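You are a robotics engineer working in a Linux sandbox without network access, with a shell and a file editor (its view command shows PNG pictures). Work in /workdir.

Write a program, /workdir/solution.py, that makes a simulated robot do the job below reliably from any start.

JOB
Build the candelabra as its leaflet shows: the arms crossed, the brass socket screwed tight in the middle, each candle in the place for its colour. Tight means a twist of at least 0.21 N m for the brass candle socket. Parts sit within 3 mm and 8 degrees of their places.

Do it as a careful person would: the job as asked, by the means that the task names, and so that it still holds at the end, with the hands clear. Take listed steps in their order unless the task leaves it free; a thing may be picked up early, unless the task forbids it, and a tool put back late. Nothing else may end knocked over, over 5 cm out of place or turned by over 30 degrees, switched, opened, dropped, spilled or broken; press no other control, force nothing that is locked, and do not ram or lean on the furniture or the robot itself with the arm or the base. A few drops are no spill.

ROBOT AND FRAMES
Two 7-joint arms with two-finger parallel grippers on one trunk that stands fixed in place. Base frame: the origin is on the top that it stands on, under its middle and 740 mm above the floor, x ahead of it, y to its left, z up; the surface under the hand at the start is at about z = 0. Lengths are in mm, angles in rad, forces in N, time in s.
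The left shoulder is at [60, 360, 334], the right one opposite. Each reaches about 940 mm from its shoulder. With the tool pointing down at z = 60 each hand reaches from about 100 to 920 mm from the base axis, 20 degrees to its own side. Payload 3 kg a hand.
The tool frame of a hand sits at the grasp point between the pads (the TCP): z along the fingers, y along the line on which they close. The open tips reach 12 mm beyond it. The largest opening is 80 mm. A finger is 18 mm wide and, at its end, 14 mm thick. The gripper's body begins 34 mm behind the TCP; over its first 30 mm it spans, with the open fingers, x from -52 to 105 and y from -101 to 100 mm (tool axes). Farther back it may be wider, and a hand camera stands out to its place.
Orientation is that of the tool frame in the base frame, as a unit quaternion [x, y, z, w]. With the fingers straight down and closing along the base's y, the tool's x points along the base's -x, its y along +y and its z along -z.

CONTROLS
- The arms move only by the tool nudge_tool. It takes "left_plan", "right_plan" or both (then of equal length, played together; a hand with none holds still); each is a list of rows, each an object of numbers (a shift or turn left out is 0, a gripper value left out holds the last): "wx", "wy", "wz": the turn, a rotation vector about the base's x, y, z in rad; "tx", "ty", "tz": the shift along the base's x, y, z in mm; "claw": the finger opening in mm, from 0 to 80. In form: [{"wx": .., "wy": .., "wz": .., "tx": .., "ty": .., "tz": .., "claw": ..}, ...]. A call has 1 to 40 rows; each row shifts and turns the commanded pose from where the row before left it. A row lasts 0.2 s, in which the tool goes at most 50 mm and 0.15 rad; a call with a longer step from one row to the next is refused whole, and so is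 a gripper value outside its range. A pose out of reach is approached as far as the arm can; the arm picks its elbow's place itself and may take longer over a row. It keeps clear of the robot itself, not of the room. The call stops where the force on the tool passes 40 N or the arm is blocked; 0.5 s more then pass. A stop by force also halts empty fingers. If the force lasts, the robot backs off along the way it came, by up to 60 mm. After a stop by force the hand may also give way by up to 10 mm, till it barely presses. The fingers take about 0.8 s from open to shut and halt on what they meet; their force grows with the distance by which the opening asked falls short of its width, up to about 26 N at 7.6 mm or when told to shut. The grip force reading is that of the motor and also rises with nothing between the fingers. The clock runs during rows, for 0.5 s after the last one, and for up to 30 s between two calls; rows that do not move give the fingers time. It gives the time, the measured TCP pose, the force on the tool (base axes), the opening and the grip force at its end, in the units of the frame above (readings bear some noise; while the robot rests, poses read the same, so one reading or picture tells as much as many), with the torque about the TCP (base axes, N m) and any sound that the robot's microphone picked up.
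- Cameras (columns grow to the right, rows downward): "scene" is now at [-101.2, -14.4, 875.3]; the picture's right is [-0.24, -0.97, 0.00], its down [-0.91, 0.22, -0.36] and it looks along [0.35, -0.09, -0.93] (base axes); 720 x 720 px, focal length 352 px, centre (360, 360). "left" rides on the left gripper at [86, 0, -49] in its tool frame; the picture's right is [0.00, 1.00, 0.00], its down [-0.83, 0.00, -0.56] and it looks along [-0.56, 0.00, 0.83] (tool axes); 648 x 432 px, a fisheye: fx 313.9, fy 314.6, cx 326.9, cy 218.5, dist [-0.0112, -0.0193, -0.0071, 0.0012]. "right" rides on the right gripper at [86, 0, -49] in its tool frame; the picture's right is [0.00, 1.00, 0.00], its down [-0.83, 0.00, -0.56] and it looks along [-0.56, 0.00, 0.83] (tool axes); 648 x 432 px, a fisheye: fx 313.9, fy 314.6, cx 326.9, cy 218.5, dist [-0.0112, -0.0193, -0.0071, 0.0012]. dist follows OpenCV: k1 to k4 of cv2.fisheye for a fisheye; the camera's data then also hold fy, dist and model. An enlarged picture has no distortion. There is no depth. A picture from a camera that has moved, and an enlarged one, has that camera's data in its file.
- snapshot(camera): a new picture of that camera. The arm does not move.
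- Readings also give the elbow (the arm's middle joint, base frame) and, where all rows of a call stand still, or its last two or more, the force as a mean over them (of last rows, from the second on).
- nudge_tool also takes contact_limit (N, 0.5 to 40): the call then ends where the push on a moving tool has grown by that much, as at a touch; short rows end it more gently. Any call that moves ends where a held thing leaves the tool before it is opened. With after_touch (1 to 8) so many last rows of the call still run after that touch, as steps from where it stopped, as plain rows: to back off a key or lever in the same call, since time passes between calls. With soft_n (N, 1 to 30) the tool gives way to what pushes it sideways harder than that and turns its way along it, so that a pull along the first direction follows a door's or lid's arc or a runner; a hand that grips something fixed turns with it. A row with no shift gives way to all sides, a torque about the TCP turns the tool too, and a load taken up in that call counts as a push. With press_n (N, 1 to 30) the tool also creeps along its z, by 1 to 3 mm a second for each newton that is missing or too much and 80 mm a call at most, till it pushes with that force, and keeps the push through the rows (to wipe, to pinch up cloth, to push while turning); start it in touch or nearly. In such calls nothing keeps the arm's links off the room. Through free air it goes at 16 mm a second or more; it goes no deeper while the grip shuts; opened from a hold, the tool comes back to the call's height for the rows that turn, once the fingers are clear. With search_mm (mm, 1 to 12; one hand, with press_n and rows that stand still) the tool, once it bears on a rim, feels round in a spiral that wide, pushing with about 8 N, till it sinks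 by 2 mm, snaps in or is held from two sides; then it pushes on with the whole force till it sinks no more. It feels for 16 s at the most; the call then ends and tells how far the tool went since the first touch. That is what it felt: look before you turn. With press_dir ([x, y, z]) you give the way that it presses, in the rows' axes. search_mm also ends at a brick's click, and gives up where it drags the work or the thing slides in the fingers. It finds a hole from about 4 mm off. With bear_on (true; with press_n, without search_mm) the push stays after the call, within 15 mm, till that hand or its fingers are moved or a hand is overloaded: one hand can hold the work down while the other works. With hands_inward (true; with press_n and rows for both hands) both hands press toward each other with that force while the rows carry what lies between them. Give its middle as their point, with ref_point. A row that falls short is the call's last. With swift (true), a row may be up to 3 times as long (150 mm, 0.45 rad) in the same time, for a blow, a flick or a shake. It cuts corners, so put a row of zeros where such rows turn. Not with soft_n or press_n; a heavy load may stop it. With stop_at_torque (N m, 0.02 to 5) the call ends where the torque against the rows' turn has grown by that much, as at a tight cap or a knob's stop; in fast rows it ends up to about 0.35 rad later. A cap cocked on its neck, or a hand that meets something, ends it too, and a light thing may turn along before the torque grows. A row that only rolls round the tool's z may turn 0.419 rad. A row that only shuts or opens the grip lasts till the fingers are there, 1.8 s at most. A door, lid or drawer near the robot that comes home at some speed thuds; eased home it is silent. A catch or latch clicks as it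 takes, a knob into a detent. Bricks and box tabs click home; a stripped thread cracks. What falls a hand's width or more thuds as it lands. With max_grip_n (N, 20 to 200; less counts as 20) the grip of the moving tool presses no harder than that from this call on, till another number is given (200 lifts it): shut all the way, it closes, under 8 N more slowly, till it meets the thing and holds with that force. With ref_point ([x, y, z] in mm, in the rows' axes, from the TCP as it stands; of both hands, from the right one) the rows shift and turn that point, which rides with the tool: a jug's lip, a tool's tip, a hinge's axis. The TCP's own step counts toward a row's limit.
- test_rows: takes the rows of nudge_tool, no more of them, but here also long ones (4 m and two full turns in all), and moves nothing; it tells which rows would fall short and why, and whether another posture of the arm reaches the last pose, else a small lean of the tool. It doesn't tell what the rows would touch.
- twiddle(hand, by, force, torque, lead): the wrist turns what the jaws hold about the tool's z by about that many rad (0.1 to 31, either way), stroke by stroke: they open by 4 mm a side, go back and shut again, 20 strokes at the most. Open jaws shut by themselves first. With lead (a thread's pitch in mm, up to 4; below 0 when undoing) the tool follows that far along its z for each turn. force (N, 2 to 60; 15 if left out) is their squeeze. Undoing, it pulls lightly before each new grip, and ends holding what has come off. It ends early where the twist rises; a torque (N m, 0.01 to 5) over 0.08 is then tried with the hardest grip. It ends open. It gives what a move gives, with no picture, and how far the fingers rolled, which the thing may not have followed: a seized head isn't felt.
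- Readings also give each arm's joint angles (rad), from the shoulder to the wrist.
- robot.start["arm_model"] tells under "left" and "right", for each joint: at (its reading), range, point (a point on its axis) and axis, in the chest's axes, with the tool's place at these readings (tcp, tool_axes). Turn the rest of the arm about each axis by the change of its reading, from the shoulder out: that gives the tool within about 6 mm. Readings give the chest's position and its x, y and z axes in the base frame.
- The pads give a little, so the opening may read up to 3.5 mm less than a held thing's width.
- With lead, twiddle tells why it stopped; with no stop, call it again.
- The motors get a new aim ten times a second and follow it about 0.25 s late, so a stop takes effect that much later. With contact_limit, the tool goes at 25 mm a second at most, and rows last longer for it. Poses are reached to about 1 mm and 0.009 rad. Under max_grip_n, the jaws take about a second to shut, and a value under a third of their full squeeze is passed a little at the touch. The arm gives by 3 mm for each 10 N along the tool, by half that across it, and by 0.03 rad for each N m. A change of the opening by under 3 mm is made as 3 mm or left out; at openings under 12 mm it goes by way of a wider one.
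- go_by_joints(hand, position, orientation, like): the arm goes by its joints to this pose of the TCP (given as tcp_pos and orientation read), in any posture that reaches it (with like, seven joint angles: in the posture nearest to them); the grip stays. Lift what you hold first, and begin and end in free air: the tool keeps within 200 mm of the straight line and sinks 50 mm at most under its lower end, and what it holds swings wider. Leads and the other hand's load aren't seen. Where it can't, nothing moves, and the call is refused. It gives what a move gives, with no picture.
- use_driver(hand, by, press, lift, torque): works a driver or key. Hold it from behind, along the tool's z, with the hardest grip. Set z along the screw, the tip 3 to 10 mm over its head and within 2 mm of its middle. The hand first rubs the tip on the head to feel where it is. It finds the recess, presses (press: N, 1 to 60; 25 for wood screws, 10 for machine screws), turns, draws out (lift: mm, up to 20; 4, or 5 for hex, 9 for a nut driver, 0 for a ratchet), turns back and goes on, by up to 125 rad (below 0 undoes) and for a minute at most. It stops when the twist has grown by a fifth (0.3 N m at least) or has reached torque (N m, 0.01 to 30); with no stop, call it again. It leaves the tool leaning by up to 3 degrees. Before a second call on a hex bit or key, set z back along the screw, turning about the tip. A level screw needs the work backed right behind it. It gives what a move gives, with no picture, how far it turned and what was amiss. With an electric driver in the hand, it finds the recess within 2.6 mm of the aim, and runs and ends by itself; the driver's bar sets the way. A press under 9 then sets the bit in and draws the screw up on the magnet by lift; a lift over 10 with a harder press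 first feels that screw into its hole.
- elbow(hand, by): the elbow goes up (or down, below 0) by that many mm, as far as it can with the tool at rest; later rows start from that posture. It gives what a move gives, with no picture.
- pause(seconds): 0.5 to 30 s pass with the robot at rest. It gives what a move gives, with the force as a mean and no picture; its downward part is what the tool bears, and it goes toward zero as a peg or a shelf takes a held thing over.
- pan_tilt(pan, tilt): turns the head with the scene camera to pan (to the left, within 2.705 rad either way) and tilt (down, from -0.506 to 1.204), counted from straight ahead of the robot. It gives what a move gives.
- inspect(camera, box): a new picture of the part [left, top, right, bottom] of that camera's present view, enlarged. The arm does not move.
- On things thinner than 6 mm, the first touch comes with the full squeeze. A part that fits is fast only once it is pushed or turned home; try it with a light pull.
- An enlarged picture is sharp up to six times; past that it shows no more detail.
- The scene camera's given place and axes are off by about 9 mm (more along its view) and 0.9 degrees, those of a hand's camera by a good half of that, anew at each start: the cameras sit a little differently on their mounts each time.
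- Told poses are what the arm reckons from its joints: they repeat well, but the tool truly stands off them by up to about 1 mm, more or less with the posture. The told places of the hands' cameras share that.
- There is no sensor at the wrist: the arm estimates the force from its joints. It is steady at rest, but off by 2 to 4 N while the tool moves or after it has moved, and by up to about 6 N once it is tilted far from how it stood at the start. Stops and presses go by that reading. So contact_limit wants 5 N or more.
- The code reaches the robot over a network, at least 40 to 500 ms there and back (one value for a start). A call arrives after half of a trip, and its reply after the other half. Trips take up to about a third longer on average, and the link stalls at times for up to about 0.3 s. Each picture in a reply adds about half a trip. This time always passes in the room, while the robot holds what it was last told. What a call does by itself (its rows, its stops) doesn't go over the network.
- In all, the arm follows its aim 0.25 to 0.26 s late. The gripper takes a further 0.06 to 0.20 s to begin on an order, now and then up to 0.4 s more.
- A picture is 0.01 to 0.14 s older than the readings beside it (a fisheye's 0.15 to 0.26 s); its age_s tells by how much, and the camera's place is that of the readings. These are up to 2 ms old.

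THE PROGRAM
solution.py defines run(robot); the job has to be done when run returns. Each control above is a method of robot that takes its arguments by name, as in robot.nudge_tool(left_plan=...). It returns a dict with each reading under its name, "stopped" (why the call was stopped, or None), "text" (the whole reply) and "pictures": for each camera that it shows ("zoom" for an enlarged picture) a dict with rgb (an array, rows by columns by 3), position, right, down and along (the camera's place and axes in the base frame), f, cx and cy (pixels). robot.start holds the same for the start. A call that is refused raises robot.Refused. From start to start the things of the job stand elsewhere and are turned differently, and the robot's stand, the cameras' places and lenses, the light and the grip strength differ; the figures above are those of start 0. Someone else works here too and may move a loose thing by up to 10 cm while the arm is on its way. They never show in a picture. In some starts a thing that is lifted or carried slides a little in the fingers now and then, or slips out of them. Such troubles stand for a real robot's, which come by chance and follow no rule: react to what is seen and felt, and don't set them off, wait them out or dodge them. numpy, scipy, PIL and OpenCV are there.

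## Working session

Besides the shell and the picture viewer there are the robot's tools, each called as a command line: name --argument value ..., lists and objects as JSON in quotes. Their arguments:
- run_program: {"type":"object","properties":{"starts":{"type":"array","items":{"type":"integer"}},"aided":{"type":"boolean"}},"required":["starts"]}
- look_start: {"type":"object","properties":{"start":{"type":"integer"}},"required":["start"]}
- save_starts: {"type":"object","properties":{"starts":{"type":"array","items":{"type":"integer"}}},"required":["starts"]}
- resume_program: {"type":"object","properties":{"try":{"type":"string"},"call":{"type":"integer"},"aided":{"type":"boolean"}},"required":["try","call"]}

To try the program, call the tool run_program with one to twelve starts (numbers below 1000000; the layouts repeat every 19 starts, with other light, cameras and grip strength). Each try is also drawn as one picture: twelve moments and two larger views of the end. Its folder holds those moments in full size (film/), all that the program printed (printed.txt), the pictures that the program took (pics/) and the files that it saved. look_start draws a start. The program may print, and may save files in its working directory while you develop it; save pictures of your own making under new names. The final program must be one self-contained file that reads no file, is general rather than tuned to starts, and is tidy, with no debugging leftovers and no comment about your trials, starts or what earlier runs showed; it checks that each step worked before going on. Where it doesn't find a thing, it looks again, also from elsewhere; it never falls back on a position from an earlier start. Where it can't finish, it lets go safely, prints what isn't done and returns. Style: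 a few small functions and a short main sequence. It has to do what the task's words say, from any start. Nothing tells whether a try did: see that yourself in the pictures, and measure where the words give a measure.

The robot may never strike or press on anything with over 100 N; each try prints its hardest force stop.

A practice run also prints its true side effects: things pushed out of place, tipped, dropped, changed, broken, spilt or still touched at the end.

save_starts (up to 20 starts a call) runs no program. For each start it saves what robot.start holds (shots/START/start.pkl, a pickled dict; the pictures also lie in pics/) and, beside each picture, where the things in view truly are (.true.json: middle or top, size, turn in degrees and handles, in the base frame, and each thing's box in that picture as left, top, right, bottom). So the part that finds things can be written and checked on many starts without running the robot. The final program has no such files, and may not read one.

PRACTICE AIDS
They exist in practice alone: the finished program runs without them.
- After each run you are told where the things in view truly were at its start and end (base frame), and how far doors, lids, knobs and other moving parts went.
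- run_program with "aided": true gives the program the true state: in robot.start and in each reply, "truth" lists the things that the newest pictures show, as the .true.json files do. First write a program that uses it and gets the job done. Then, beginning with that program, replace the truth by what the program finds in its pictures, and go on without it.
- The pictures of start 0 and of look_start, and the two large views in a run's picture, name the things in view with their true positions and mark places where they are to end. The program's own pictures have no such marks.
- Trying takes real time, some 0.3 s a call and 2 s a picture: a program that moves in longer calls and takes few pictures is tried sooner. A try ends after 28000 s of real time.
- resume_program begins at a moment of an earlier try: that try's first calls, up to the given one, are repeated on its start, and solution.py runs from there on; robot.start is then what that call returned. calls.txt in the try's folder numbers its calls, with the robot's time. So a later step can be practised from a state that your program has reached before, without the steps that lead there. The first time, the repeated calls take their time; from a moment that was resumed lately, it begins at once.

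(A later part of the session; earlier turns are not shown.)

```bash
cd /workdir; cat src/f_parts* src/g_cell*
```

```text
# ---------------------------------------------------------------- the parts and the leaflet's steps

@dataclass(eq=False)
class Kind:
    name: str
    shape: object
    balls: np.ndarray
    height: float
    width: float        # between the fingers
    grip: float         # height on the part of the pads' middle
    tint: tuple         # shares of red, green and blue
    keyed: bool = False


@dataclass(eq=False)
class Part:
    kind: Kind
    frame: np.ndarray
    seat: object = None

    def balls(self):
        return placed(self.frame, self.kind.balls)

    def lies(self):
        return bool(lean_of(self.frame) > 0.6)

    def middle(self):
        return carry(self.frame, (0, 0, self.kind.height / 2))


@dataclass(eq=False)
class Seat:
    """A part's place in the frame of the foot, and the peg or cup that takes it."""
    kind: Kind
    place: np.ndarray
    peg: object
    level: float        # height of the place over the peg's origin
    entry: float        # height of the peg's top over the place
    drop: float = 0.0   # how far the part has to slide by itself, since the peg would meet the palm
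    thread: float = 0.0  # how far it has to be screwed down
    arm: object = None  # the seat of the arm that carries this one


SILVER, BRASS, WOOD = (0.34, 0.33, 0.33), (0.44, 0.36, 0.2), (0.47, 0.29, 0.24)


def post(low, high, radius, count):
    return chain((0, 0, low), (0, 0, high), radius, count)


def arm_kind(name, reach):
    ends = [(x, 0, z, radius) for x in (-reach, reach) for z, radius in ((4, 13), (19, 6))]
    balls = np.vstack([chain((-reach, 0, 4), (reach, 0, 4), 7, reach // 6), ends, [(0, 0, 2, 14)]])
    return Kind(name, arm_shape(reach), balls, 9, 28, 11, SILVER, True)


def candle_kind(colour, tint):
    return Kind(colour + ' candle', TAPER, post(8, 86, 11, 8), 90, 21, 67, tint)


FOOT = Kind('foot', Compound((BASE, 0), (STEM, 0)),
            np.vstack([post(35, 128, 6.5, 13), [(0, 0, 5, 26)], np.insert(ring(38, 0)[0][::6], 3, 19, 1)]), 134, 9, 106, SILVER, True)
LONG_BEAD = Kind('long bead', bead_shape(10.55, 12.95, 34), post(10, 24, 14, 3), 34, 26, 21, WOOD)
ROUND_BEAD = Kind('round bead', bead_shape(10.12, 16.41, 26), post(13, 13, 17, 1), 26, 33, 15, WOOD)
LONG_ARM, SHORT_ARM = arm_kind('long arm', 100), arm_kind('short arm', 68)
COLLAR = Kind('brass collar', RING, post(6, 6, 13.5, 1), 12, 24, 11, BRASS)
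PAN = Kind('drip pan', DISH, np.insert(ring(15, 3)[0][::8], 3, 10, 1), 9, 46, 11, SILVER)
BRASS_SOCKET = Kind('brass socket', socket_shape(15, 11.85), post(10, 29, 17, 3), 40, 30, 26, BRASS)
SILVER_SOCKET = Kind('silver socket', socket_shape(13.75, 11.85), post(10, 29, 16, 3), 40, 27.5, 26, SILVER)
CANDLES = RED, CREAM, ORANGE = (candle_kind('red', (0.62, 0.16, 0.22)), candle_kind('cream', (0.37, 0.35, 0.28)),
                                candle_kind('orange', (0.6, 0.28, 0.12)))
RACK = Kind('rack', Block(230, 48, 0, 26), np.vstack([chain((-104, y, 13), (104, y, 13), 16, 13) for y in (-12, 12)]), 26, 48, 13, (0.42, 0.32, 0.26), True)


def leaflet_steps():
    """The seats in the leaflet's order. The long arm lies along x and the short one along y."""
    steps, z, palm = [], 29.9, 33
    for kind in (LONG_BEAD, LONG_ARM, ROUND_BEAD, SHORT_ARM, COLLAR, PAN, BRASS_SOCKET):
        place = upright((0, 0, z), np.pi / 2 * (kind is SHORT_ARM))
        drop = max(FOOT.height - z - kind.grip - palm, 0)
        steps.append(Seat(kind, place, FOOT.shape, z, FOOT.height - z, drop, 5 * (kind is BRASS_SOCKET)))
        z += 3 if kind is PAN else kind.height
    ends = [(arm, arm.place @ pose((x, 0, 0))) for arm, reach in ((steps[1], 100), (steps[3], 68)) for x in (reach, -reach)]
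    steps += [Seat(PAN, raised(end, 9), ARM_END, 9, 16, arm=arm) for arm, end in ends]
    steps += [Seat(SILVER_SOCKET, raised(end, 12), Compound((DISH, 0), (PIN, 0)), 3, 13, arm=arm) for arm, end in ends]
    cups = [(RED, steps[6]), (CREAM, steps[-2]), (CREAM, steps[-1]), (ORANGE, steps[-4]), (ORANGE, steps[-3])]
    return steps + [Seat(kind, raised(cup.place, 18), cup.kind.shape, 18, 22, arm=cup.arm) for kind, cup in cups]


STEPS = leaflet_steps()
KINDS = list(dict.fromkeys([FOOT, RACK] + [seat.kind for seat in STEPS]))
# ---------------------------------------------------------------- planning moves

HEADINGS = np.arange(24) * np.pi / 12
TILTS = (0, 0.25, 0.5, -0.25, -0.5, -0.7)
HOVER = 50
NOTHING = np.zeros((0, 4))


class Cell:
    """The two hands and what is known to stand on the table."""

    def __init__(self, robot):
        self.hands = [Hand(robot, side) for side in SIDES]
        self.troubles = (Setback, robot.Refused)
        self.room = np.vstack([TRUNK, chain((560, -760, 150), (560, 760, 150), 150, 28), (600 + FAR, 0, 0, FAR)])
        self.parts, self.handled = [], None
        self.chance = np.random.default_rng(0)
        self.setbacks, self.site_ready = 0, False

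    @property
    def foot(self):
        return next((part for part in self.parts if part.kind is FOOT), None)

    def put_foot(self, frame):
        """Notes where the foot stands, with all that is seated on it."""
        change = upright(frame[:3, 3] * (1, 1, 0), yaw_of(frame)) @ inv(self.foot.frame)
        for part in self.built():
            part.frame = change @ part.frame

    def built(self):
        return [part for part in self.parts if part.seat or part.kind is FOOT]

    def seated(self, seat):
        return next((part for part in self.parts if part.seat is seat), None)

    def place(self, seat):
        """Where a seat is now. The arms have some play on the stem."""
        arm = seat.arm and self.seated(seat.arm)
        return (arm.frame @ inv(seat.arm.place) if arm else self.foot.frame) @ seat.place

    def loose(self, kind):
        return [part for part in self.parts if part.kind is kind and not part.seat]

    def missing(self):
        needed = Counter([FOOT, RACK] + [seat.kind for seat in STEPS])
        return list((needed - Counter(part.kind for part in self.parts)).elements())

    def held(self):
        return next((hand.part for hand in self.hands if hand.part), None)

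    def ready_first(self):
        return sorted(self.hands, key=Hand.parked)

    def other(self, hand):
        return self.hands[hand is self.hands[0]]

    def things(self, *without):
        """The balls of the room and of the parts on the table."""
        return np.vstack([self.room] + [part.balls() for part in self.parts if part not in without])

    def obstacles(self, hand, *without):
        """What stands in a hand's way while the other arm is parked."""
        return np.vstack([self.things(hand.part, *without), self.other(hand).body(PARKED)])


def find_way(cell, hand, q):
    obstacles = np.vstack([TABLE, cell.things(hand.part, cell.other(hand).part), cell.other(hand).body()])
    return route(hand.side, hand.joints, q, obstacles, hand.load(), np.random.default_rng(cell.setbacks))


def travel(cell, hand, q, goal=None):
    """Takes an arm to a posture by a clear way."""
    way, hand.hover = find_way(cell, hand, q), 0
    if way is None:
        raise Setback('no clear way for the %s arm' % hand.side)
    for n in range(1, len(way)):
        hand.swing(way[n - 1], way[n], goal if n == len(way) - 1 else None)
    hand.hover = hand.aim[2, 3]


def park(cell, hand):
    if not hand.parked():
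        travel(cell, hand, PARKED)


def visit(cell, hand, tool):
    """Takes a hand to a pose in free air, if it can get there."""
    obstacles = np.vstack([TABLE, cell.obstacles(hand)])
    q, strain = posture(hand.side, tool, obstacles, hand.joints)
    if strain > 3 or clearance(placed(tool, np.vstack([PALM, hand.load()])), obstacles) < 15:
        return False
    park(cell, cell.other(hand))
    if not hand.reaches(tool) or find_way(cell, hand, q) is None:
        return False
    travel(cell, hand, q, tool)
    hand.rest()
    return True


def lookouts(cell, point):
    """Takes the hands in turn to poses over a point of the candelabra."""
    height = max(part.balls()[:, 2].max() for part in cell.built()) + 55
    for hand, off in product(cell.ready_first(), (0.8, -0.8, 0, 1.6, -1.6)):
        if visit(cell, hand, pose((*point[:2], height), pointing(hand.heading_to(point) + off))):
            yield hand


class Reach:
    """Rates tool poses that a hand comes down to from a hover, among given obstacles."""

    def __init__(self, cell, hand, obstacles, gap, hover, touched=TABLE):
        self.cell, self.hand, self.obstacles, self.hover = cell, hand, obstacles, hover
        self.body, self.touched, self.known = np.vstack([PALM, fingers(gap)]), touched, {}

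    def __call__(self, tool):
        if label(tool) not in self.known:
            self.known[label(tool)] = self.rate(tool)
        return self.known[label(tool)]

    def rate(self, tool):
        """The cost of a tool pose, and the posture for the hover."""
        side, way = self.hand.side, np.array([raised(tool, z) for z in np.linspace(0, self.hover, 4)])
        room = clearance(placed(way, self.body), self.obstacles).min()
        if min(room, clearance(placed(tool, PALM), self.touched)) < 3:
            return np.inf, None
        obstacles = np.vstack([TABLE, self.obstacles])
        low, low_strain = posture(side, tool, obstacles)
        high, high_strain = (None, np.inf) if low is None else posture(side, way[-1], obstacles, low)
        if high is None or abs(high - low).max() > 0.9:
            return np.inf, None
        cost = max(low_strain, high_strain) + 0.12 * max(25 - room, 0) + 1.2 * (np.pi - lean_of(tool))
        return cost + 0.05 * abs(high - self.hand.joints).max() + self.cell.setbacks * self.cell.chance.random(), high


def grasps(part, tilts, along=0):
    """Tool poses that hold a part by its sides, with the finger tips off the table."""
    kind, axis = part.kind, part.frame[:3, 2]
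    if kind is FOOT:
        headings = yaw_of(part.frame) + HEADINGS[::6]
    elif kind.keyed:
        headings = yaw_of(part.frame) + np.add.outer((0, np.pi), (-0.5, -0.25, 0, 0.25, 0.5)).ravel()
    elif part.lies():
        headings = np.arctan2(axis[1], axis[0]) + HEADINGS[::12]
    else:
        headings = HEADINGS
    for heading, tilt in product(headings, tilts):
        pads = carry(part.frame, (along, 0, kind.grip))
        pads[2] = max(pads[2], 9 * (np.cos(tilt) + abs(np.sin(tilt))) + 1.8)
        yield pose(pads, pointing(heading, tilt)) @ pose((0, 0, -3))


def poses_of(kind, frame):
    """The poses in which a part fills the same place."""
    return [rolled(frame, yaw) for yaw in ((0, np.pi) if kind.keyed else HEADINGS)]


def seat_reach(cell, hand, seat):
    obstacles = cell.obstacles(hand)
    beside = obstacles[norm(obstacles[:, :2] - cell.place(seat)[:2, 3], axis=1) > 17]
    return Reach(cell, hand, beside, seat.kind.width + 12, seat.entry - seat.drop + 75)


def seat_cost(cell, hand, seat):
    reach = seat_reach(cell, hand, seat)
    return min(reach(tool)[0] for tool in grasps(Part(seat.kind, raised(cell.place(seat), seat.drop)), [0]))


@dataclass(eq=False)
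class Move:
    cost: float
    hand: Hand
    part: Part
    grasp: np.ndarray       # the tool in the frame of the part
    pick: np.ndarray        # posture over the part
    goal: np.ndarray        # the part's pose when it is let go
    put: np.ndarray         # posture over the goal

    def stops(self):
        ends = [(self.goal, self.put)] + ([] if self.hand.part else [(self.part.frame, self.pick)])
        return [tool for frame, q in ends for tool in (frame @ self.grasp, forward(self.hand.side, q)[0])]


def picks(cell, hand, part, tilts, extra=NOTHING, along=0):
    """The ways in which an empty hand can get hold of a part: cost, grasp and the posture over it."""
    obstacles = np.vstack([cell.obstacles(hand, part), extra])
    reach = Reach(cell, hand, obstacles, part.kind.width + 16, HOVER, np.vstack([TABLE, part.balls()]))
    rated = [(*reach(tool), inv(part.frame) @ tool) for tool in grasps(part, tilts, along)]
    return [(cost + 0.4 * hand.parked(), grasp, over) for cost, over, grasp in rated if over is not None]


def holds(cell, hand, part, tilts):
    """The picks of a part; while a part is held, only that hold."""
    if hand.part is part:
        return [(0, inv(hand.hold), hand.joints)]
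    return [] if cell.held() else picks(cell, hand, part, tilts)


def moves(part, ways, goals, put):
    """The moves that join one of the ways to hold a part with one of its goals."""
    for (pick_cost, grasp, over_part), goal in product(ways, goals):
        put_cost, over_goal = put(goal @ grasp)
        if over_goal is not None:
            yield Move(pick_cost + put_cost + 0.15 * abs(over_goal - over_part).max(), put.hand, part, grasp, over_part, goal, over_goal)


def cheapest(cell, found):
    """The cheapest move that the robot can make, or None. The hand that it does not need is parked."""
    barred = set()
    for move in sorted(found, key=lambda move: move.cost):
        if label(move.pick) not in barred:
            park(cell, cell.other(move.hand))
            if all(map(move.hand.reaches, move.stops())):
                if find_way(cell, move.hand, move.pick) is not None:
                    return move
                barred.add(label(move.pick))


def plan_seating(cell, seat):
    """The best way to take a part straight from above and seat it, or None."""
    goals = poses_of(seat.kind, raised(cell.place(seat), seat.drop))
    found = []
    for hand in cell.hands:
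        put = seat_reach(cell, hand, seat)
        for part in cell.loose(seat.kind):
            if not part.lies():
                found += moves(part, holds(cell, hand, part, [0]), goals, put)
    return cheapest(cell, found)


def plan_stroke(cell, socket):
    """The best long clockwise turn that a hand can give the socket, or None."""
    found = []
    for hand in cell.hands:
        reach = table_reach(cell, hand, socket)
        for cost, grasp, over in picks(cell, hand, socket, [0]):
            q = over
            for angle in HEADINGS[1:12]:
                before, (more, q) = q, reach(rolled(socket.frame, -angle) @ grasp)
                if q is None or abs(q - before).max() > 0.6:
                    break
                cost = max(cost, more)
                found.append(Move(cost + 8 / angle, hand, socket, grasp, over, rolled(socket.frame, -angle), q))
    return cheapest(cell, found)


def finished(foot, seats=STEPS):
    """The balls of the candelabra on a foot."""
    return np.vstack([placed(foot, FOOT.balls)] + [placed(foot @ seat.place, seat.kind.balls) for seat in seats])


def hemmed_in(cell, part, hands):
    """Tells whether none of the hands could take a part straight from above once the candelabra has grown."""
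    seats = STEPS[:max(n for n, seat in enumerate(STEPS) if seat.kind is part.kind)]
    ways = [way for hand in hands for way in picks(cell, hand, part, [0], finished(cell.foot.frame, seats))]
    return part.lies() or all(cost > 4 for cost, _, _ in ways)


def rehearse(cell, foot):
    """How hard it is to reach all seats, and the candles in the rack, with the foot in this pose."""
    trial, cost = copy(cell), 0
    trial.parts = [part for part in cell.parts if part.kind in (RACK, *CANDLES)]
    if clearance(finished(foot), trial.things()) < 12:
        return np.inf
    trial.parts.append(Part(FOOT, foot))
    if any(hemmed_in(trial, part, cell.hands) for kind in CANDLES for part in trial.loose(kind)):
        return np.inf
    for seat in STEPS:
        cost = max(cost, min(seat_cost(trial, hand, seat) for hand in cell.hands))
        trial.parts.append(Part(seat.kind, trial.place(seat), seat))
    return cost


def free_spots(cell, part, obstacles):
    """A few places on the table with much room around them, the nearer the better."""
    spots = grid((200, 400), 20) + (370, 0)
    obstacles = obstacles[obstacles[:, 2] - obstacles[:, 3] < 250]
    gaps, way = cdist(spots, obstacles[:, :2]) - obstacles[:, 3], norm(spots - part.frame[:2, 3], axis=1)
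    size = (norm(part.kind.balls[:, :2], axis=1) + part.kind.balls[:, 3]).max()
    tall = obstacles[:, 2] + obstacles[:, 3] > 55
    merit = np.minimum(gaps.min(1) - size, 40) + np.minimum(gaps[:, tall].min(1), 220 if part is cell.foot else 130) / 2
    merit -= 0.03 * way + 0.5 * np.maximum(300 - cdist(spots, [(60, 360), (60, -360)]).min(1), 0)
    for _ in range(12):
        best = merit.argmax()
        yield np.r_[spots[best], 0]
        merit[norm(spots - spots[best], axis=1) < 70] = -np.inf


def table_reach(cell, hand, part):
    return Reach(cell, hand, cell.obstacles(hand, part), part.kind.width + 16, HOVER)


def stands_up(cell, part):
    """Tells whether a hand can easily stand a lying part up on the spot."""
    goals = poses_of(part.kind, upright(part.frame[:3, 3] * (1, 1, 0)))
    return any(move.cost < 6 + cell.setbacks for hand in cell.hands
               for move in moves(part, picks(cell, hand, part, TILTS), goals, table_reach(cell, hand, part)))


def plan_setting_aside(cell, part, suits):
    """The best way to stand a part on a free spot, one that suits if there is any, or None.

    A lying part that cannot be stood up as it lies is laid down where it can be."""
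    kind = part.kind
    ways = {hand: holds(cell, hand, part, TILTS) for hand in cell.hands}
    obstacles = np.vstack([cell.things(*cell.built()) if part is cell.foot else cell.things(part)]
                          + [finished(cell.foot.frame, STEPS[:4])] * (part is not cell.foot))
    spots = list(free_spots(cell, part, obstacles)) * any(ways.values())
    standing = [upright((0, 0, 0), yaw) for yaw in HEADINGS]
    lying = [frame @ pose((0, 0, kind.width / 2), about(1, np.pi / 2)) for frame in standing[::2]] * part.lies()
    for (stances, choosy), spot in product(((standing, True), (standing, False), (lying, False)), spots):
        goals = [shifted(stance, spot) for stance in stances]
        goals = [goal for goal in goals if clearance(placed(goal, kind.balls), obstacles) > 8
                 and (stances is standing or stands_up(cell, Part(kind, goal)))]
        if goals and (not choosy or suits(goals[0])):
            move = cheapest(cell, [move for hand in cell.hands for move in moves(part, ways[hand], goals, table_reach(cell, hand, part))])
            if move:
                return move


def plan_dragging(cell, arm):
    """The best way to slide an arm along the table by one end till its hub can be taken, or None."""
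    slides = [by for by in grid((100, 100, 0), 50) if by.any() and all(
        clearance(placed(shifted(arm.frame, share * by), arm.kind.balls), cell.things(arm)) > 2 for share in np.linspace(0.2, 1, 9))]
    goals = [shifted(arm.frame, by) for by in slides]
    goals = [goal for goal in goals if any(
        cost < 3 + cell.setbacks for hand in cell.hands for cost, _, _ in picks(cell, hand, Part(arm.kind, goal), TILTS))]
    found = [move for hand, end in product(cell.hands, arm.kind.balls[[0, -2], 0])
             for move in moves(arm, picks(cell, hand, arm, TILTS, along=end), goals, table_reach(cell, hand, arm))]
    return cheapest(cell, [move for move in found if abs(move.put - move.pick).max() < 0.7])
```

```bash
cd /workdir; cat src/h_work*
```

```text
# ---------------------------------------------------------------- handling the parts

LEAD = 1.25     # of the thread
TWIST = 0.3     # N m


def measure(shape, frame, view, reach, slack, yaws=(0,), step=0.7):
    """Fits a shape near the frame where it is expected. Reach is how far to search along each axis."""
    frames = [pose(frame[:3, 3], about(2, yaw) @ frame[:3, :3]) for yaw in yaws]
    return fit(shape, frames, view, grid(reach, step), slack, blur_mm=0.6 * step)


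def close_up(hand, kind, frame, radius=42):
    return hand.look(carry(frame, (0, 0, max(kind.height - 30, kind.height / 2))), radius)


def locate(hand, part):
    """Looks closely at a part and corrects its pose."""
    kind, turns = part.kind, part.kind.keyed or part.lies()
    frame, seen = measure(kind.shape, part.frame, close_up(hand, kind, part.frame), (5, 5, 6) if part.seat else (13, 13, 0),
                          (3, 3, 3 if part.seat else 0.5, 0, 0, 0.1 * turns), (-0.08, 0, 0.08) if turns else (0,))
    if seen < 0.45:
        raise Setback('the %s is not where it was' % kind.name)
    part.frame = frame


def approach(cell, move):
    """Brings the open fingers around a part."""
    hand, part = move.hand, move.part
    if abs(hand.gap - part.kind.width - 16) > 3:
        hand.jaws(part.kind.width + 16)
    travel(cell, hand, move.pick, raised(part.frame @ move.grasp, HOVER))
    hand.rest()
    locate(hand, part)
    if not (hand.glide(raised(part.frame @ move.grasp, 22)) and hand.probe(22, 5, 10)):
        raise Setback('the fingers met something beside the ' + part.kind.name)


def grip(hand, kind):
    hand.jaws(0)
    if not -5.5 < hand.gap + 1 - kind.width < 3.5:
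        hand.jaws(kind.width + 16)
        raise Setback('the fingers missed the ' + kind.name)


def take(cell, move):
    hand, part = move.hand, move.part
    cell.handled = part
    if not hand.part:
        approach(cell, move)
        grip(hand, part.kind)
        hand.part, hand.hold = part, inv(hand.tool) @ part.frame
        hand.glide(raised(hand.aim, 45), 12)


def measure_hold(hand, view):
    """Finds how the held part sits in the fingers."""
    kind, tool = hand.part.kind, view.told @ inv(hand.camera)
    axes, pivot = tool[:3, :3], pose((0, 0, 3))
    frames = [tool @ pivot @ pose(axes=about(1, lean)) @ inv(pivot) @ hand.hold for lean in (0, -0.12, 0.12)]
    offsets = (grid((3, 1, 5), 0.7) + (0, 0, 2)) @ axes.T
    frame, seen = fit(kind.shape, frames, view, offsets, (2, 2, 2, 0.01, 0.05, 0.05 * kind.keyed), axes)
    if seen < 0.22:
        raise Setback('the %s does not sit well in the fingers' % kind.name)
    hand.hold = inv(tool) @ frame


def measure_peg(cell, hand, seat, goal):
    """Looks at the peg from two heights and at the held part. Gives the part's place."""
    peg, top = raised(cell.place(seat), -seat.level), carry(cell.place(seat), (0, 0, seat.entry))
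    on_stem = seat.peg is FOOT.shape
    stack = np.vstack([NOTHING] + [part.balls() for part in cell.parts if part.seat and on_stem])
    hand.rest(0.8)
    far = hand.look(top - (0, 0, 75), 80) if on_stem else hand.look(top - (0, 0, 10), 40)
    far.cover = np.vstack([stack, placed(hand.tool, hand.load())])
    slack = (2, 2, 0.6, 0.002, 0.002, 0.05 * on_stem)
    found, seen = measure(seat.peg, peg, far, (11, 11, 0), slack)
    if seen < 0.25:
        raise Setback('the place for the %s is not where it was' % seat.kind.name)
    shift = (found - peg)[:3, 3] * (1, 1, 0)
    hand.glide(shifted(raised(goal, seat.entry - seat.drop + 28), shift) @ inv(hand.hold), rest=3)
    measure_hold(hand, hand.look(carry(hand.tool @ hand.hold, (0, 0, hand.part.kind.height / 2)), 34))
    near = hand.look(top + shift - (0, 0, 8), 18 if on_stem else 28)
    near.cover = stack[stack[:, 2] < 105]
    found, seen = refine(seat.peg, found, [far, near], slack)
    tip = carry(found, (0, 0, seat.level + seat.entry))
    return upright(tip - (0, 0, seat.entry), yaw_of(goal) + difference(peg, found)[5])


def let_go(hand):
    part, hand.part = hand.part, None
    part.frame = hand.tool @ hand.hold
    hand.jaws(part.kind.width + 12)


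def lower(cell, hand, seat, goal):
    """Brings the held part down on its peg. Tells whether it went on."""
    place = measure_peg(cell, hand, seat, goal)
    cell.put_foot(shifted(cell.foot.frame, (place - cell.place(seat))[:3, 3]))
    if not seat.kind.keyed:
        place = upright(place[:3, 3], yaw_of(hand.tool @ hand.hold))
    hand.glide(raised(place, seat.entry + 7) @ inv(hand.hold), 12)
    hand.probe(seat.entry - seat.drop - seat.thread + 6.5, 2.5, 9 if seat.arm else 14)
    home = place[2, 3] + seat.drop + seat.thread + 3
    if (hand.tool @ hand.hold)[2, 3] > home:
        hand.feel_in(8)
    return (hand.tool @ hand.hold)[2, 3] < home


def sighted(hand, kind, place):
    """The pose of a part that is seen to sit in a place, or None."""
    frame, seen = measure(kind.shape, place, close_up(hand, kind, place, 75 if kind.keyed else 42), (2, 2, 5),
                          (0.5, 0.5, 3, 0.03, 0.03, 0.1 * kind.keyed), np.linspace(-0.1, 0.1, 7) if kind.keyed else (0,))
    miss = difference(place, frame)
    if seen > 0.25 and norm(miss[:3]) < 3 and abs(miss[3:]).max() < 0.14:
        return upright(place[:3, 3], yaw_of(frame))


def check_seat(cell, part, seat, above, *hands):
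    """Makes sure by a picture that a part sits so far above its seat; in doubt, looks from elsewhere too."""
    place = raised(cell.place(seat), above)
    for hand in concatenated(hands, islice(lookouts(cell, place[:3, 3]), 2)):
        frame = sighted(hand, part.kind, place)
        if frame is not None:
            part.frame, part.seat = frame, seat
            return
    raise Setback('the %s is not in its place' % part.kind.name)


def put_on(cell, move, seat):
    hand, part = move.hand, move.part
    travel(cell, hand, move.put, raised(move.goal @ move.grasp, seat.entry - seat.drop + 75))
    for _ in range(4):
        if lower(cell, hand, seat, move.goal):
            break
        hand.lift()
    else:
        raise Setback('the %s would not go on' % part.kind.name)
    let_go(hand)
    hand.glide(raised(hand.aim, seat.entry - seat.drop + 30), 15, rest=2)
    check_seat(cell, part, seat, seat.thread, hand)


def stroke(hand, angle):
    """Turns the socket, bearing down so that the foot stays put. Tells whether its twist ended the turn."""
    grip(hand, BRASS_SOCKET)
    hand.glide(raised(hand.aim, -4))
    through = hand.glide(raised(rolled(hand.aim, angle), angle * LEAD / (2 * np.pi)), 12, stop_at_torque=TWIST)
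    hand.jaws(BRASS_SOCKET.width + 12)
    return not through


def screw(cell, seat):
    """Screws the socket down till two strokes in a row are ended by its twist."""
    socket = cell.seated(seat)
    move = plan_stroke(cell, socket)
    if not move:
        raise Setback('no way to turn the brass socket')
    hand, angle = move.hand, difference(socket.frame, move.goal)[5]
    approach(cell, move)
    start, tight = raised(hand.aim, (cell.place(seat) - socket.frame)[2, 3] + 3), 0
    for _ in range(int(45 / -angle)):
        hand.glide(start)
        tight = tight + 1 if stroke(hand, angle) else 0
        if tight == 2:
            hand.glide(raised(hand.aim, 40), 15, rest=2)
            return check_seat(cell, socket, seat, 0, hand)
    raise Setback('the brass socket does not get tight')


def drag(cell, arm):
    """Slides an arm out of a corner, held by one end."""
    move = plan_dragging(cell, arm)
    if not move:
        raise Setback('no way to move the ' + arm.kind.name)
    hand, cell.handled = move.hand, arm
    approach(cell, move)
    grip(hand, arm.kind)
    hand.part, hand.hold = arm, inv(hand.tool) @ arm.frame
    hand.glide(raised(move.goal @ inv(hand.hold), 1.5), 5, contact_limit=15)
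    let_go(hand)
    arm.frame = upright(arm.frame[:3, 3] * (1, 1, 0), yaw_of(arm.frame))
    hand.lift()


def set_aside(cell, part, suits=lambda frame: True):
    """Stands a part on a free spot of the table."""
    move = plan_setting_aside(cell, part, suits)
    if not move and part.kind in (LONG_ARM, SHORT_ARM) and not cell.held():
        return drag(cell, part)
    if not move:
        raise Setback('no way to move the ' + part.kind.name)
    hand, tool = move.hand, move.goal @ move.grasp
    take(cell, move)
    travel(cell, hand, move.put, raised(tool, HOVER))
    hand.glide(raised(tool, 12))
    hand.probe(13, 2.5, 8)
    if part is cell.foot:
        cell.put_foot(move.goal)
    let_go(hand)
    part.frame = move.goal
    hand.lift()
```

```bash
cd /workdir; cat src/i_survey* src/j_calibrate* src/k_main*
```

```text
# ---------------------------------------------------------------- finding the things

def tints(view):
    rgb = cv2.GaussianBlur(view.rgb.astype(np.float32), (0, 0), 0.8) + 3
    return rgb / rgb.sum(2, keepdims=True)


def bare_table(view):
    """Marks the pixels that have the tint of the table top."""
    pixels, tint = view.project(grid((130, 400, 0), 10) + (270, 0, 0)), tints(view)
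    x, y = pixels[view.shows(pixels)].astype(int).T
    return norm(tint - np.median(tint[y, x], 0), axis=2) < 0.075


def tint_within(view, polygon):
    """The tint of what stands out from the table inside an outline."""
    inside = cv2.fillConvexPoly(np.zeros(view.rgb.shape[:2], np.uint8), polygon.astype(np.int32), 1) > 0
    thing = inside & ~bare_table(view)
    return np.median(tints(view)[thing if thing.sum() > 0.2 * inside.sum() else inside], 0)


def hull(pixels):
    return cv2.convexHull(pixels.astype(np.float32))[:, 0]


def outline(view, kind, frame):
    return hull(view.project(carry(frame, kind.shape.edges(carry(inv(frame), view.eye))[0])))


def box_centre(points):
    return (points.min(0) + points.max(0)) / 2


def paint(mask, view, balls, value):
    for ball in balls:
        radius = ball[3] * view.pixels_per_mm(ball[:3])
        cv2.circle(mask, tuple(map(int, view.project(ball[:3]))), int(radius + 1), value, -1)


def blobs(cell, hand, view):
    """Outlines of what stands on the table, well in view, and is not known yet."""
    mask = (~bare_table(view)).astype(np.uint8)
    for part in cell.parts:
        paint(mask, view, part.balls() + (0, 0, 0, 3), 0)
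    paint(mask, view, placed(view.told @ inv(hand.camera), np.vstack([hand.load(), PALM[:13]])) + (0, 0, 0, 2), 1)
    count, labels = cv2.connectedComponents(cv2.morphologyEx(mask, cv2.MORPH_CLOSE, np.ones((3, 3))))
    for label in range(1, count):
        pixels = np.argwhere(labels == label)[:, ::-1]
        points = view.on_level(hull(pixels), 15)
        steep = unit(view.eye - box_centre(points))[2] > 0.76
        if len(pixels) > 50 and view.shows(pixels).all() and steep and cdist(points, points).max() < 380:
            yield hull(pixels)


def stances(kind):
    """The poses about the origin in which a kind of part can rest on the table."""
    size = np.ptp(kind.balls[:, :3], axis=0).max() + kind.width
    yield [upright((0, 0, 0), yaw) for yaw in (np.arange(0, np.pi, 5 / size) if kind.keyed and kind is not FOOT else [0])]
    if not kind.keyed and kind is not PAN:
        lying = pose((-kind.height / 2, 0, kind.width / 2), about(1, np.pi / 2))
        yield [upright((0, 0, 0), yaw) @ lying for yaw in np.arange(0, 2 * np.pi, 9 / size)]


def guesses(view, blob, kind):
    """The poses of a kind of part in which its outline is much like the blob."""
    rated, level, area = [], min(kind.height / 2, 30), cv2.contourArea(blob)
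    middle = view.on_level(box_centre(blob), level)
    for frames in stances(kind):
        for frame in frames:
            frame = shifted(frame, middle * (1, 1, 0))
            shape = outline(view, kind, frame)
            if not 0.3 < area / cv2.contourArea(shape) < 3.5:
                break
            common = cv2.intersectConvexConvex(blob, shape + box_centre(blob) - box_centre(shape))[0]
            rated.append((common / (area + cv2.contourArea(shape) - common),
                          shifted(frame, middle - view.on_level(box_centre(shape), level))))
    best = max([likeness for likeness, _ in rated] + [0.5])
    return [frame for likeness, frame in rated if likeness > best - 0.15]


def fit_foot(shape, frame, view, reach=35, step=1.5):
    """Finds the foot near a frame, with a camera that may sit well off its told place."""
    return fit(shape, [frame], view, grid((reach, reach, 0), step), (9, 9, 9, 0.015, 0.015, 0), blur_mm=step / 1.5, coarse=(2.5, 1.8, 1.3))


def identify(hand, overview, blob, kinds):
    """Enlarges a blob and tells which part it is, if any."""
    points, tint = overview.on_level(blob, 15), tint_within(overview, blob)
    size = cdist(points, points).max()
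    view, best, part, reach = None, 0.33, None, 10 + 0.06 * size
    for kind in kinds:
        unlike = norm(tint - kind.tint)
        frames = guesses(overview, blob, kind) if unlike < 0.13 else []
        if frames:
            view = view or hand.look(box_centre(points), size / 2 + 20)
            frame, seen = fit_foot(BASE, frames[0], view) if kind is FOOT else fit(
                kind.shape, frames, view, grid((reach, reach, 0), reach / 11), (3, 3, 4, 0, 0, 0.1), blur_mm=reach / 15)
            if seen - 2 * unlike > best:
                level = kind.width / 2 * (lean_of(frame) > 1)
                best, part = seen - 2 * unlike, Part(kind, pose(view.on_level(view.project(frame[:3, 3]), level), frame[:3, :3]))
    return part


def candles_in(hand, overview, rack):
    """Finds the candles in the rack's holes and tells them by the tints at their tops."""
    view = hand.look(carry(rack.frame, (0, 0, 50)), 135)
    for x in np.arange(-2, 3) * 46:
        frame, seen = measure(TAPER, rack.frame @ pose((x, 0, 5)), view, (2, 2, 0), (1, 1, 0.5, 0, 0, 0))
        tint = tint_within(overview, hull(overview.project(carry(frame, ring(7, 80)[0]))))
        kind = min(CANDLES, key=lambda kind: norm(tint - kind.tint))
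        if seen > 0.2 and norm(tint - kind.tint) < 0.1:
            yield Part(kind, frame)


def scan(cell, hand, kinds):
    """Adds the parts of these kinds that the hand's camera shows and that are still missing."""
    view = hand.overview()
    for blob in list(blobs(cell, hand, view)):
        found = identify(hand, view, blob, kinds)
        for part in [found, *candles_in(hand, view, found)] if found and found.kind is RACK else [found]:
            if part and part.kind in cell.missing() and all(norm(part.middle() - known.middle()) > 15 for known in cell.parts):
                cell.parts.append(part)


def vantages(cell, hands, targets):
    """Takes the hands in turn to poses from which they look down on the targets."""
    for off, hand in product(np.roll((0, -1.1, 1.1), max(cell.setbacks - 1, 0)), hands):
        for target in targets(hand):
            camera = pose(axes=pointing(hand.heading_to(target) + off, -0.35)) @ hand.camera
            if visit(cell, hand, pose(target - 460 * camera[:3, 2], camera[:3, :3]) @ inv(hand.camera)):
                yield hand


def whole_table(hand):
    return np.array([(400, 200, 0), (330, 500, 0), (180, 130, 0)]) * (1, SIDES[hand.side], 1)


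def survey(cell, kinds):
    """Looks over the table till no part of these kinds is missing."""
    stands = vantages(cell, cell.ready_first(), whole_table)
    while set(kinds) & set(cell.missing()):
        hand = next(stands, None)
        if hand is None:
            raise Setback('could not find: ' + ', '.join(kind.name for kind in cell.missing() if kind in kinds))
        scan(cell, hand, kinds)


def find_leaflet(cell):
    """Finds the leaflet, which leans toward the wall, and makes both obstacles."""
    frames = [upright(at + (480, 0, 0), yaw) for at in grid((120, 480, 0), 60) for yaw in (-0.05, 0, 0.05)]
    for hand in vantages(cell, cell.hands, whole_table):
        view = hand.overview()
        shown = [frame for frame in frames if view.shows(view.project(carry(frame, LEAFLET.lines[0][:60]))).all()]
        frame, seen = fit(LEAFLET, shown or frames, view, grid((32, 32, 0), 4), (10, 10, 1, 0, 0.02, 0.05), blur_mm=3)
        if seen > 0.7:
            face = [(14, y, -8) + share * SLANT for y in np.linspace(-198, 198, 16) for share in np.linspace(0.05, 0.97, 12)]
            wall = (frame[0, 3] + 182 + FAR, 0, 0, FAR)
            cell.room = np.vstack([TRUNK, wall, placed(frame, np.insert(face, 3, 20, 1))])
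            return
    raise Setback('could not find the leaflet')


def track_foot(cell):
    """Finds the foot anew near where it stood."""
    foot = cell.foot
    for hand in vantages(cell, cell.ready_first(), lambda hand: [foot.frame[:3, 3]]):
        frame, seen = fit_foot(BASE, foot.frame, hand.look(foot.frame[:3, 3], 190), 115, 2.2)
        if seen > 0.22:
            cell.site_ready = cell.site_ready and norm((frame - foot.frame)[:2, 3]) < 6
            return cell.put_foot(frame)
    raise Setback('could not find the foot')


def orient_stem(cell):
    """Measures how the square stem is turned."""
    foot = cell.foot
    for hand in lookouts(cell, foot.middle()):
        view = hand.look(carry(foot.frame, (0, 0, 125)), 18)
        frame, seen = measure(STEM, foot.frame, view, (2.8, 2.8, 0), (1, 1, 0.5, 0, 0, 0.1), np.arange(-0.8, 0.8, 0.1))
        if seen > 0.3:
            return cell.put_foot(frame)
    raise Setback('could not tell how the foot is turned')


def orient_arm(cell, hand, arm):
    """Measures how a seated arm is turned; the foot is taken to turn with the long one. Tells whether it was seen."""
    view = hand.look(arm.middle(), 125)
    view.cover = np.vstack([part.balls() for part in cell.built() if part is not arm])
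    frame, seen = measure(arm.kind.shape, arm.frame, view, (2.8, 2.8, 0), (1, 1, 0.5, 0, 0, 0.1), np.arange(-1.56, 1.57, 0.02), 1.4)
    if seen > 0.25 and arm.kind is LONG_ARM:
        cell.put_foot(rolled(cell.foot.frame, difference(arm.frame, frame)[5]))
    elif seen > 0.25:
        arm.frame = upright(arm.frame[:3, 3], yaw_of(frame))
    return seen > 0.25


def orient(cell):
    """Measures how the candelabra is turned."""
    arms = [arm for arm in map(cell.seated, STEPS) if arm and arm.kind.keyed]
    if not arms:
        return orient_stem(cell)
    if not any(all(orient_arm(cell, hand, arm) for arm in arms) for hand in lookouts(cell, cell.foot.middle())):
        raise Setback('could not tell how the arms are turned')
# ---------------------------------------------------------------- calibrating the cameras

def best_mount(hand, foot, sights):
    """The camera's mount and the foot's place that agree best with the sightings of the foot."""
    marks = np.array([(0, 0, 8), (0, 0, 130)])

    def misfit(x):
        errors = [x[:3] / 6, x[3:6] / 0.01, (x[6:] - foot[:2, 3]) / 20]
        for told, sighted in sights:
            seen = carry(sighted, marks)
            miss = carry(inv(told @ pose(x[:3], turn(x[3:6]))), marks + (*x[6:], 0)) - seen
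            errors.append((miss - 0.8 * unit(seen) * (miss * unit(seen)).sum(1, keepdims=True)).ravel() / 0.25)
        return np.concatenate(errors)

    x = least_squares(misfit, np.r_[difference(np.eye(4), hand.mount), foot[:2, 3]], loss='soft_l1', x_scale='jac').x
    return pose(x[:3], turn(x[3:6])), upright((*x[6:], 0), yaw_of(foot))


def calibrate(cell, hand):
    """Looks at the foot from several sides to learn how the camera sits on the hand."""
    foot, sights = cell.foot, []
    stands = [(0, 290, 0), (1.3, 180, 0), (1.2, 225, 70), (-1.2, 225, -50), (-1.3, 180, 0), (0, 180, 0),
              (0.7, 300, 0), (-0.7, 300, 0), (0.6, 190, 0), (-0.6, 190, 0), (2, 200, 0), (-2, 200, 0)]
    for tilt, (off, height, ahead) in product((0, -0.35, 0.35), stands):
        axes = pointing(hand.heading_to(foot.middle()) + off, tilt)
        if len(sights) < 6 and visit(cell, hand, pose(foot.frame[:3, 3] - axes @ (ahead, 0, height), axes)):
            view = hand.look(foot.middle(), 100)
            found, seen = fit_foot(Compound((BASE, 0), (THREAD, 0)), foot.frame, view)
            if seen < 0.3 or sights[1:] and norm((found - foot.frame)[:2, 3]) > 7:
                raise Setback('the foot is not where it was')
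            sights.append((view.told, inv(view.frame) @ found))
            hand.mount, foot.frame = best_mount(hand, foot.frame, sights)
    if len(sights) < 4:
        raise Setback('too few sights of the foot')
# ---------------------------------------------------------------- the job

def rise(cell):
    """Takes both hands up and back from where they start."""
    for hand in cell.hands:
        x, y, z = hand.aim[:3, 3]
        hand.glide(pose((min(x, 440), y, max(z, 400)), hand.aim[:3, :3]), 40)


def recover(cell):
    """Lifts the hands clear, looks where the foot is and forgets what may have moved."""
    cell.setbacks += 1
    for hand in cell.hands:
        hand.lift()
    if cell.foot and cell.held() is cell.foot:
        set_aside(cell, cell.foot)
    if cell.foot:
        track_foot(cell)
    if cell.site_ready:
        orient(cell)
    if cell.held() and (cell.setbacks > 1 or not cell.site_ready):
        set_aside(cell, cell.held())
    doubtful = cell.parts if cell.setbacks % 3 == 0 or cell.handled and cell.handled.kind in CANDLES else [cell.handled]
    if not cell.held():
        cell.parts = [part for part in cell.parts if part in cell.built() or part not in doubtful]


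def persist(cell, step, *arguments):
    """Does a step, and after a setback takes stock and tries again."""
    cell.setbacks = 0
    for attempt in range(8):
        try:
            if attempt:
                recover(cell)
            return step(cell, *arguments)
        except cell.troubles as setback:
            print('Setback:', setback)
    raise Setback('gave up after eight tries')


def prepare(cell):
    rise(cell)
    persist(cell, find_leaflet)
    persist(cell, survey, [FOOT])
    for hand in reversed(cell.hands):
        persist(cell, calibrate, hand)
    persist(cell, find_leaflet)


def choose_site(cell):
    """Chooses the way of the long arm; a foot that stands too cramped is first moved."""
    for limit in (4, 6, np.inf):
        choices = [rolled(cell.foot.frame, yaw) for yaw in (0, np.pi / 2)]
        costs = [rehearse(cell, foot) for foot in choices]
        if min(costs) < limit:
            return cell.put_foot(choices[np.argmin(costs)])
        set_aside(cell, cell.foot, lambda foot: rehearse(cell, foot) < 3)
        orient(cell)
    raise Setback('no room for the candelabra')


def make_room(cell):
    """Settles where the candelabra is to grow, and moves the parts that it would hem in."""
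    orient(cell)
    if not cell.seated(STEPS[1]):
        choose_site(cell)
    for kind in (ROUND_BEAD, SHORT_ARM, COLLAR, PAN, BRASS_SOCKET, SILVER_SOCKET):
        for part in cell.loose(kind):
            if hemmed_in(cell, part, cell.hands):
                clear_for(cell, part, cell.hands)
    cell.site_ready = True


def clear_for(cell, part, hands):
    """Stands a part where one of the hands can take it straight from above."""
    for _ in range(2):
        set_aside(cell, part, lambda frame: not hemmed_in(cell, Part(part.kind, frame), hands))
        if not part.lies():
            break


def claim(cell, seat):
    """Looks whether a part that is nowhere on the table has dropped into its seat."""
    part = Part(seat.kind, cell.place(seat))
    check_seat(cell, part, seat, seat.thread)
    cell.parts.append(part)


def fill(cell, seat):
    """Puts a part in its seat; one that lies or stands awkwardly is first stood on a free spot."""
    try:
        survey(cell, KINDS)
    except Setback:
        if cell.missing() != [seat.kind]:
            raise
        return claim(cell, seat)
    if not cell.site_ready:
        make_room(cell)
    for _ in range(4):
        move = plan_seating(cell, seat)
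        if move:
            take(cell, move)
            return put_on(cell, move, seat)
        hands = [hand for hand in cell.hands if seat_cost(cell, hand, seat) < np.inf]
        if not hands:
            break
        clear_for(cell, cell.held() or cell.loose(seat.kind)[0], hands)
    raise Setback('no way to bring the %s to its place' % seat.kind.name)


def withdraw(cell):
    """Puts down what is still held and takes the hands away."""
    for hand in cell.ready_first():
        hand.lift()
        if hand.part:
            set_aside(cell, hand.part)
        park(cell, hand)


def run(robot):
    cell = Cell(robot)
    try:
        prepare(cell)
        for seat in STEPS:
            persist(cell, fill, seat)
            if seat.thread:
                persist(cell, screw, seat)
                persist(cell, orient)
    except cell.troubles as setback:
        print('Not done (%s):' % setback, ', '.join(seat.kind.name for seat in STEPS if not cell.seated(seat)))
    try:
        withdraw(cell)
    except cell.troubles as setback:
        print('The hands are not parked:', setback)
```

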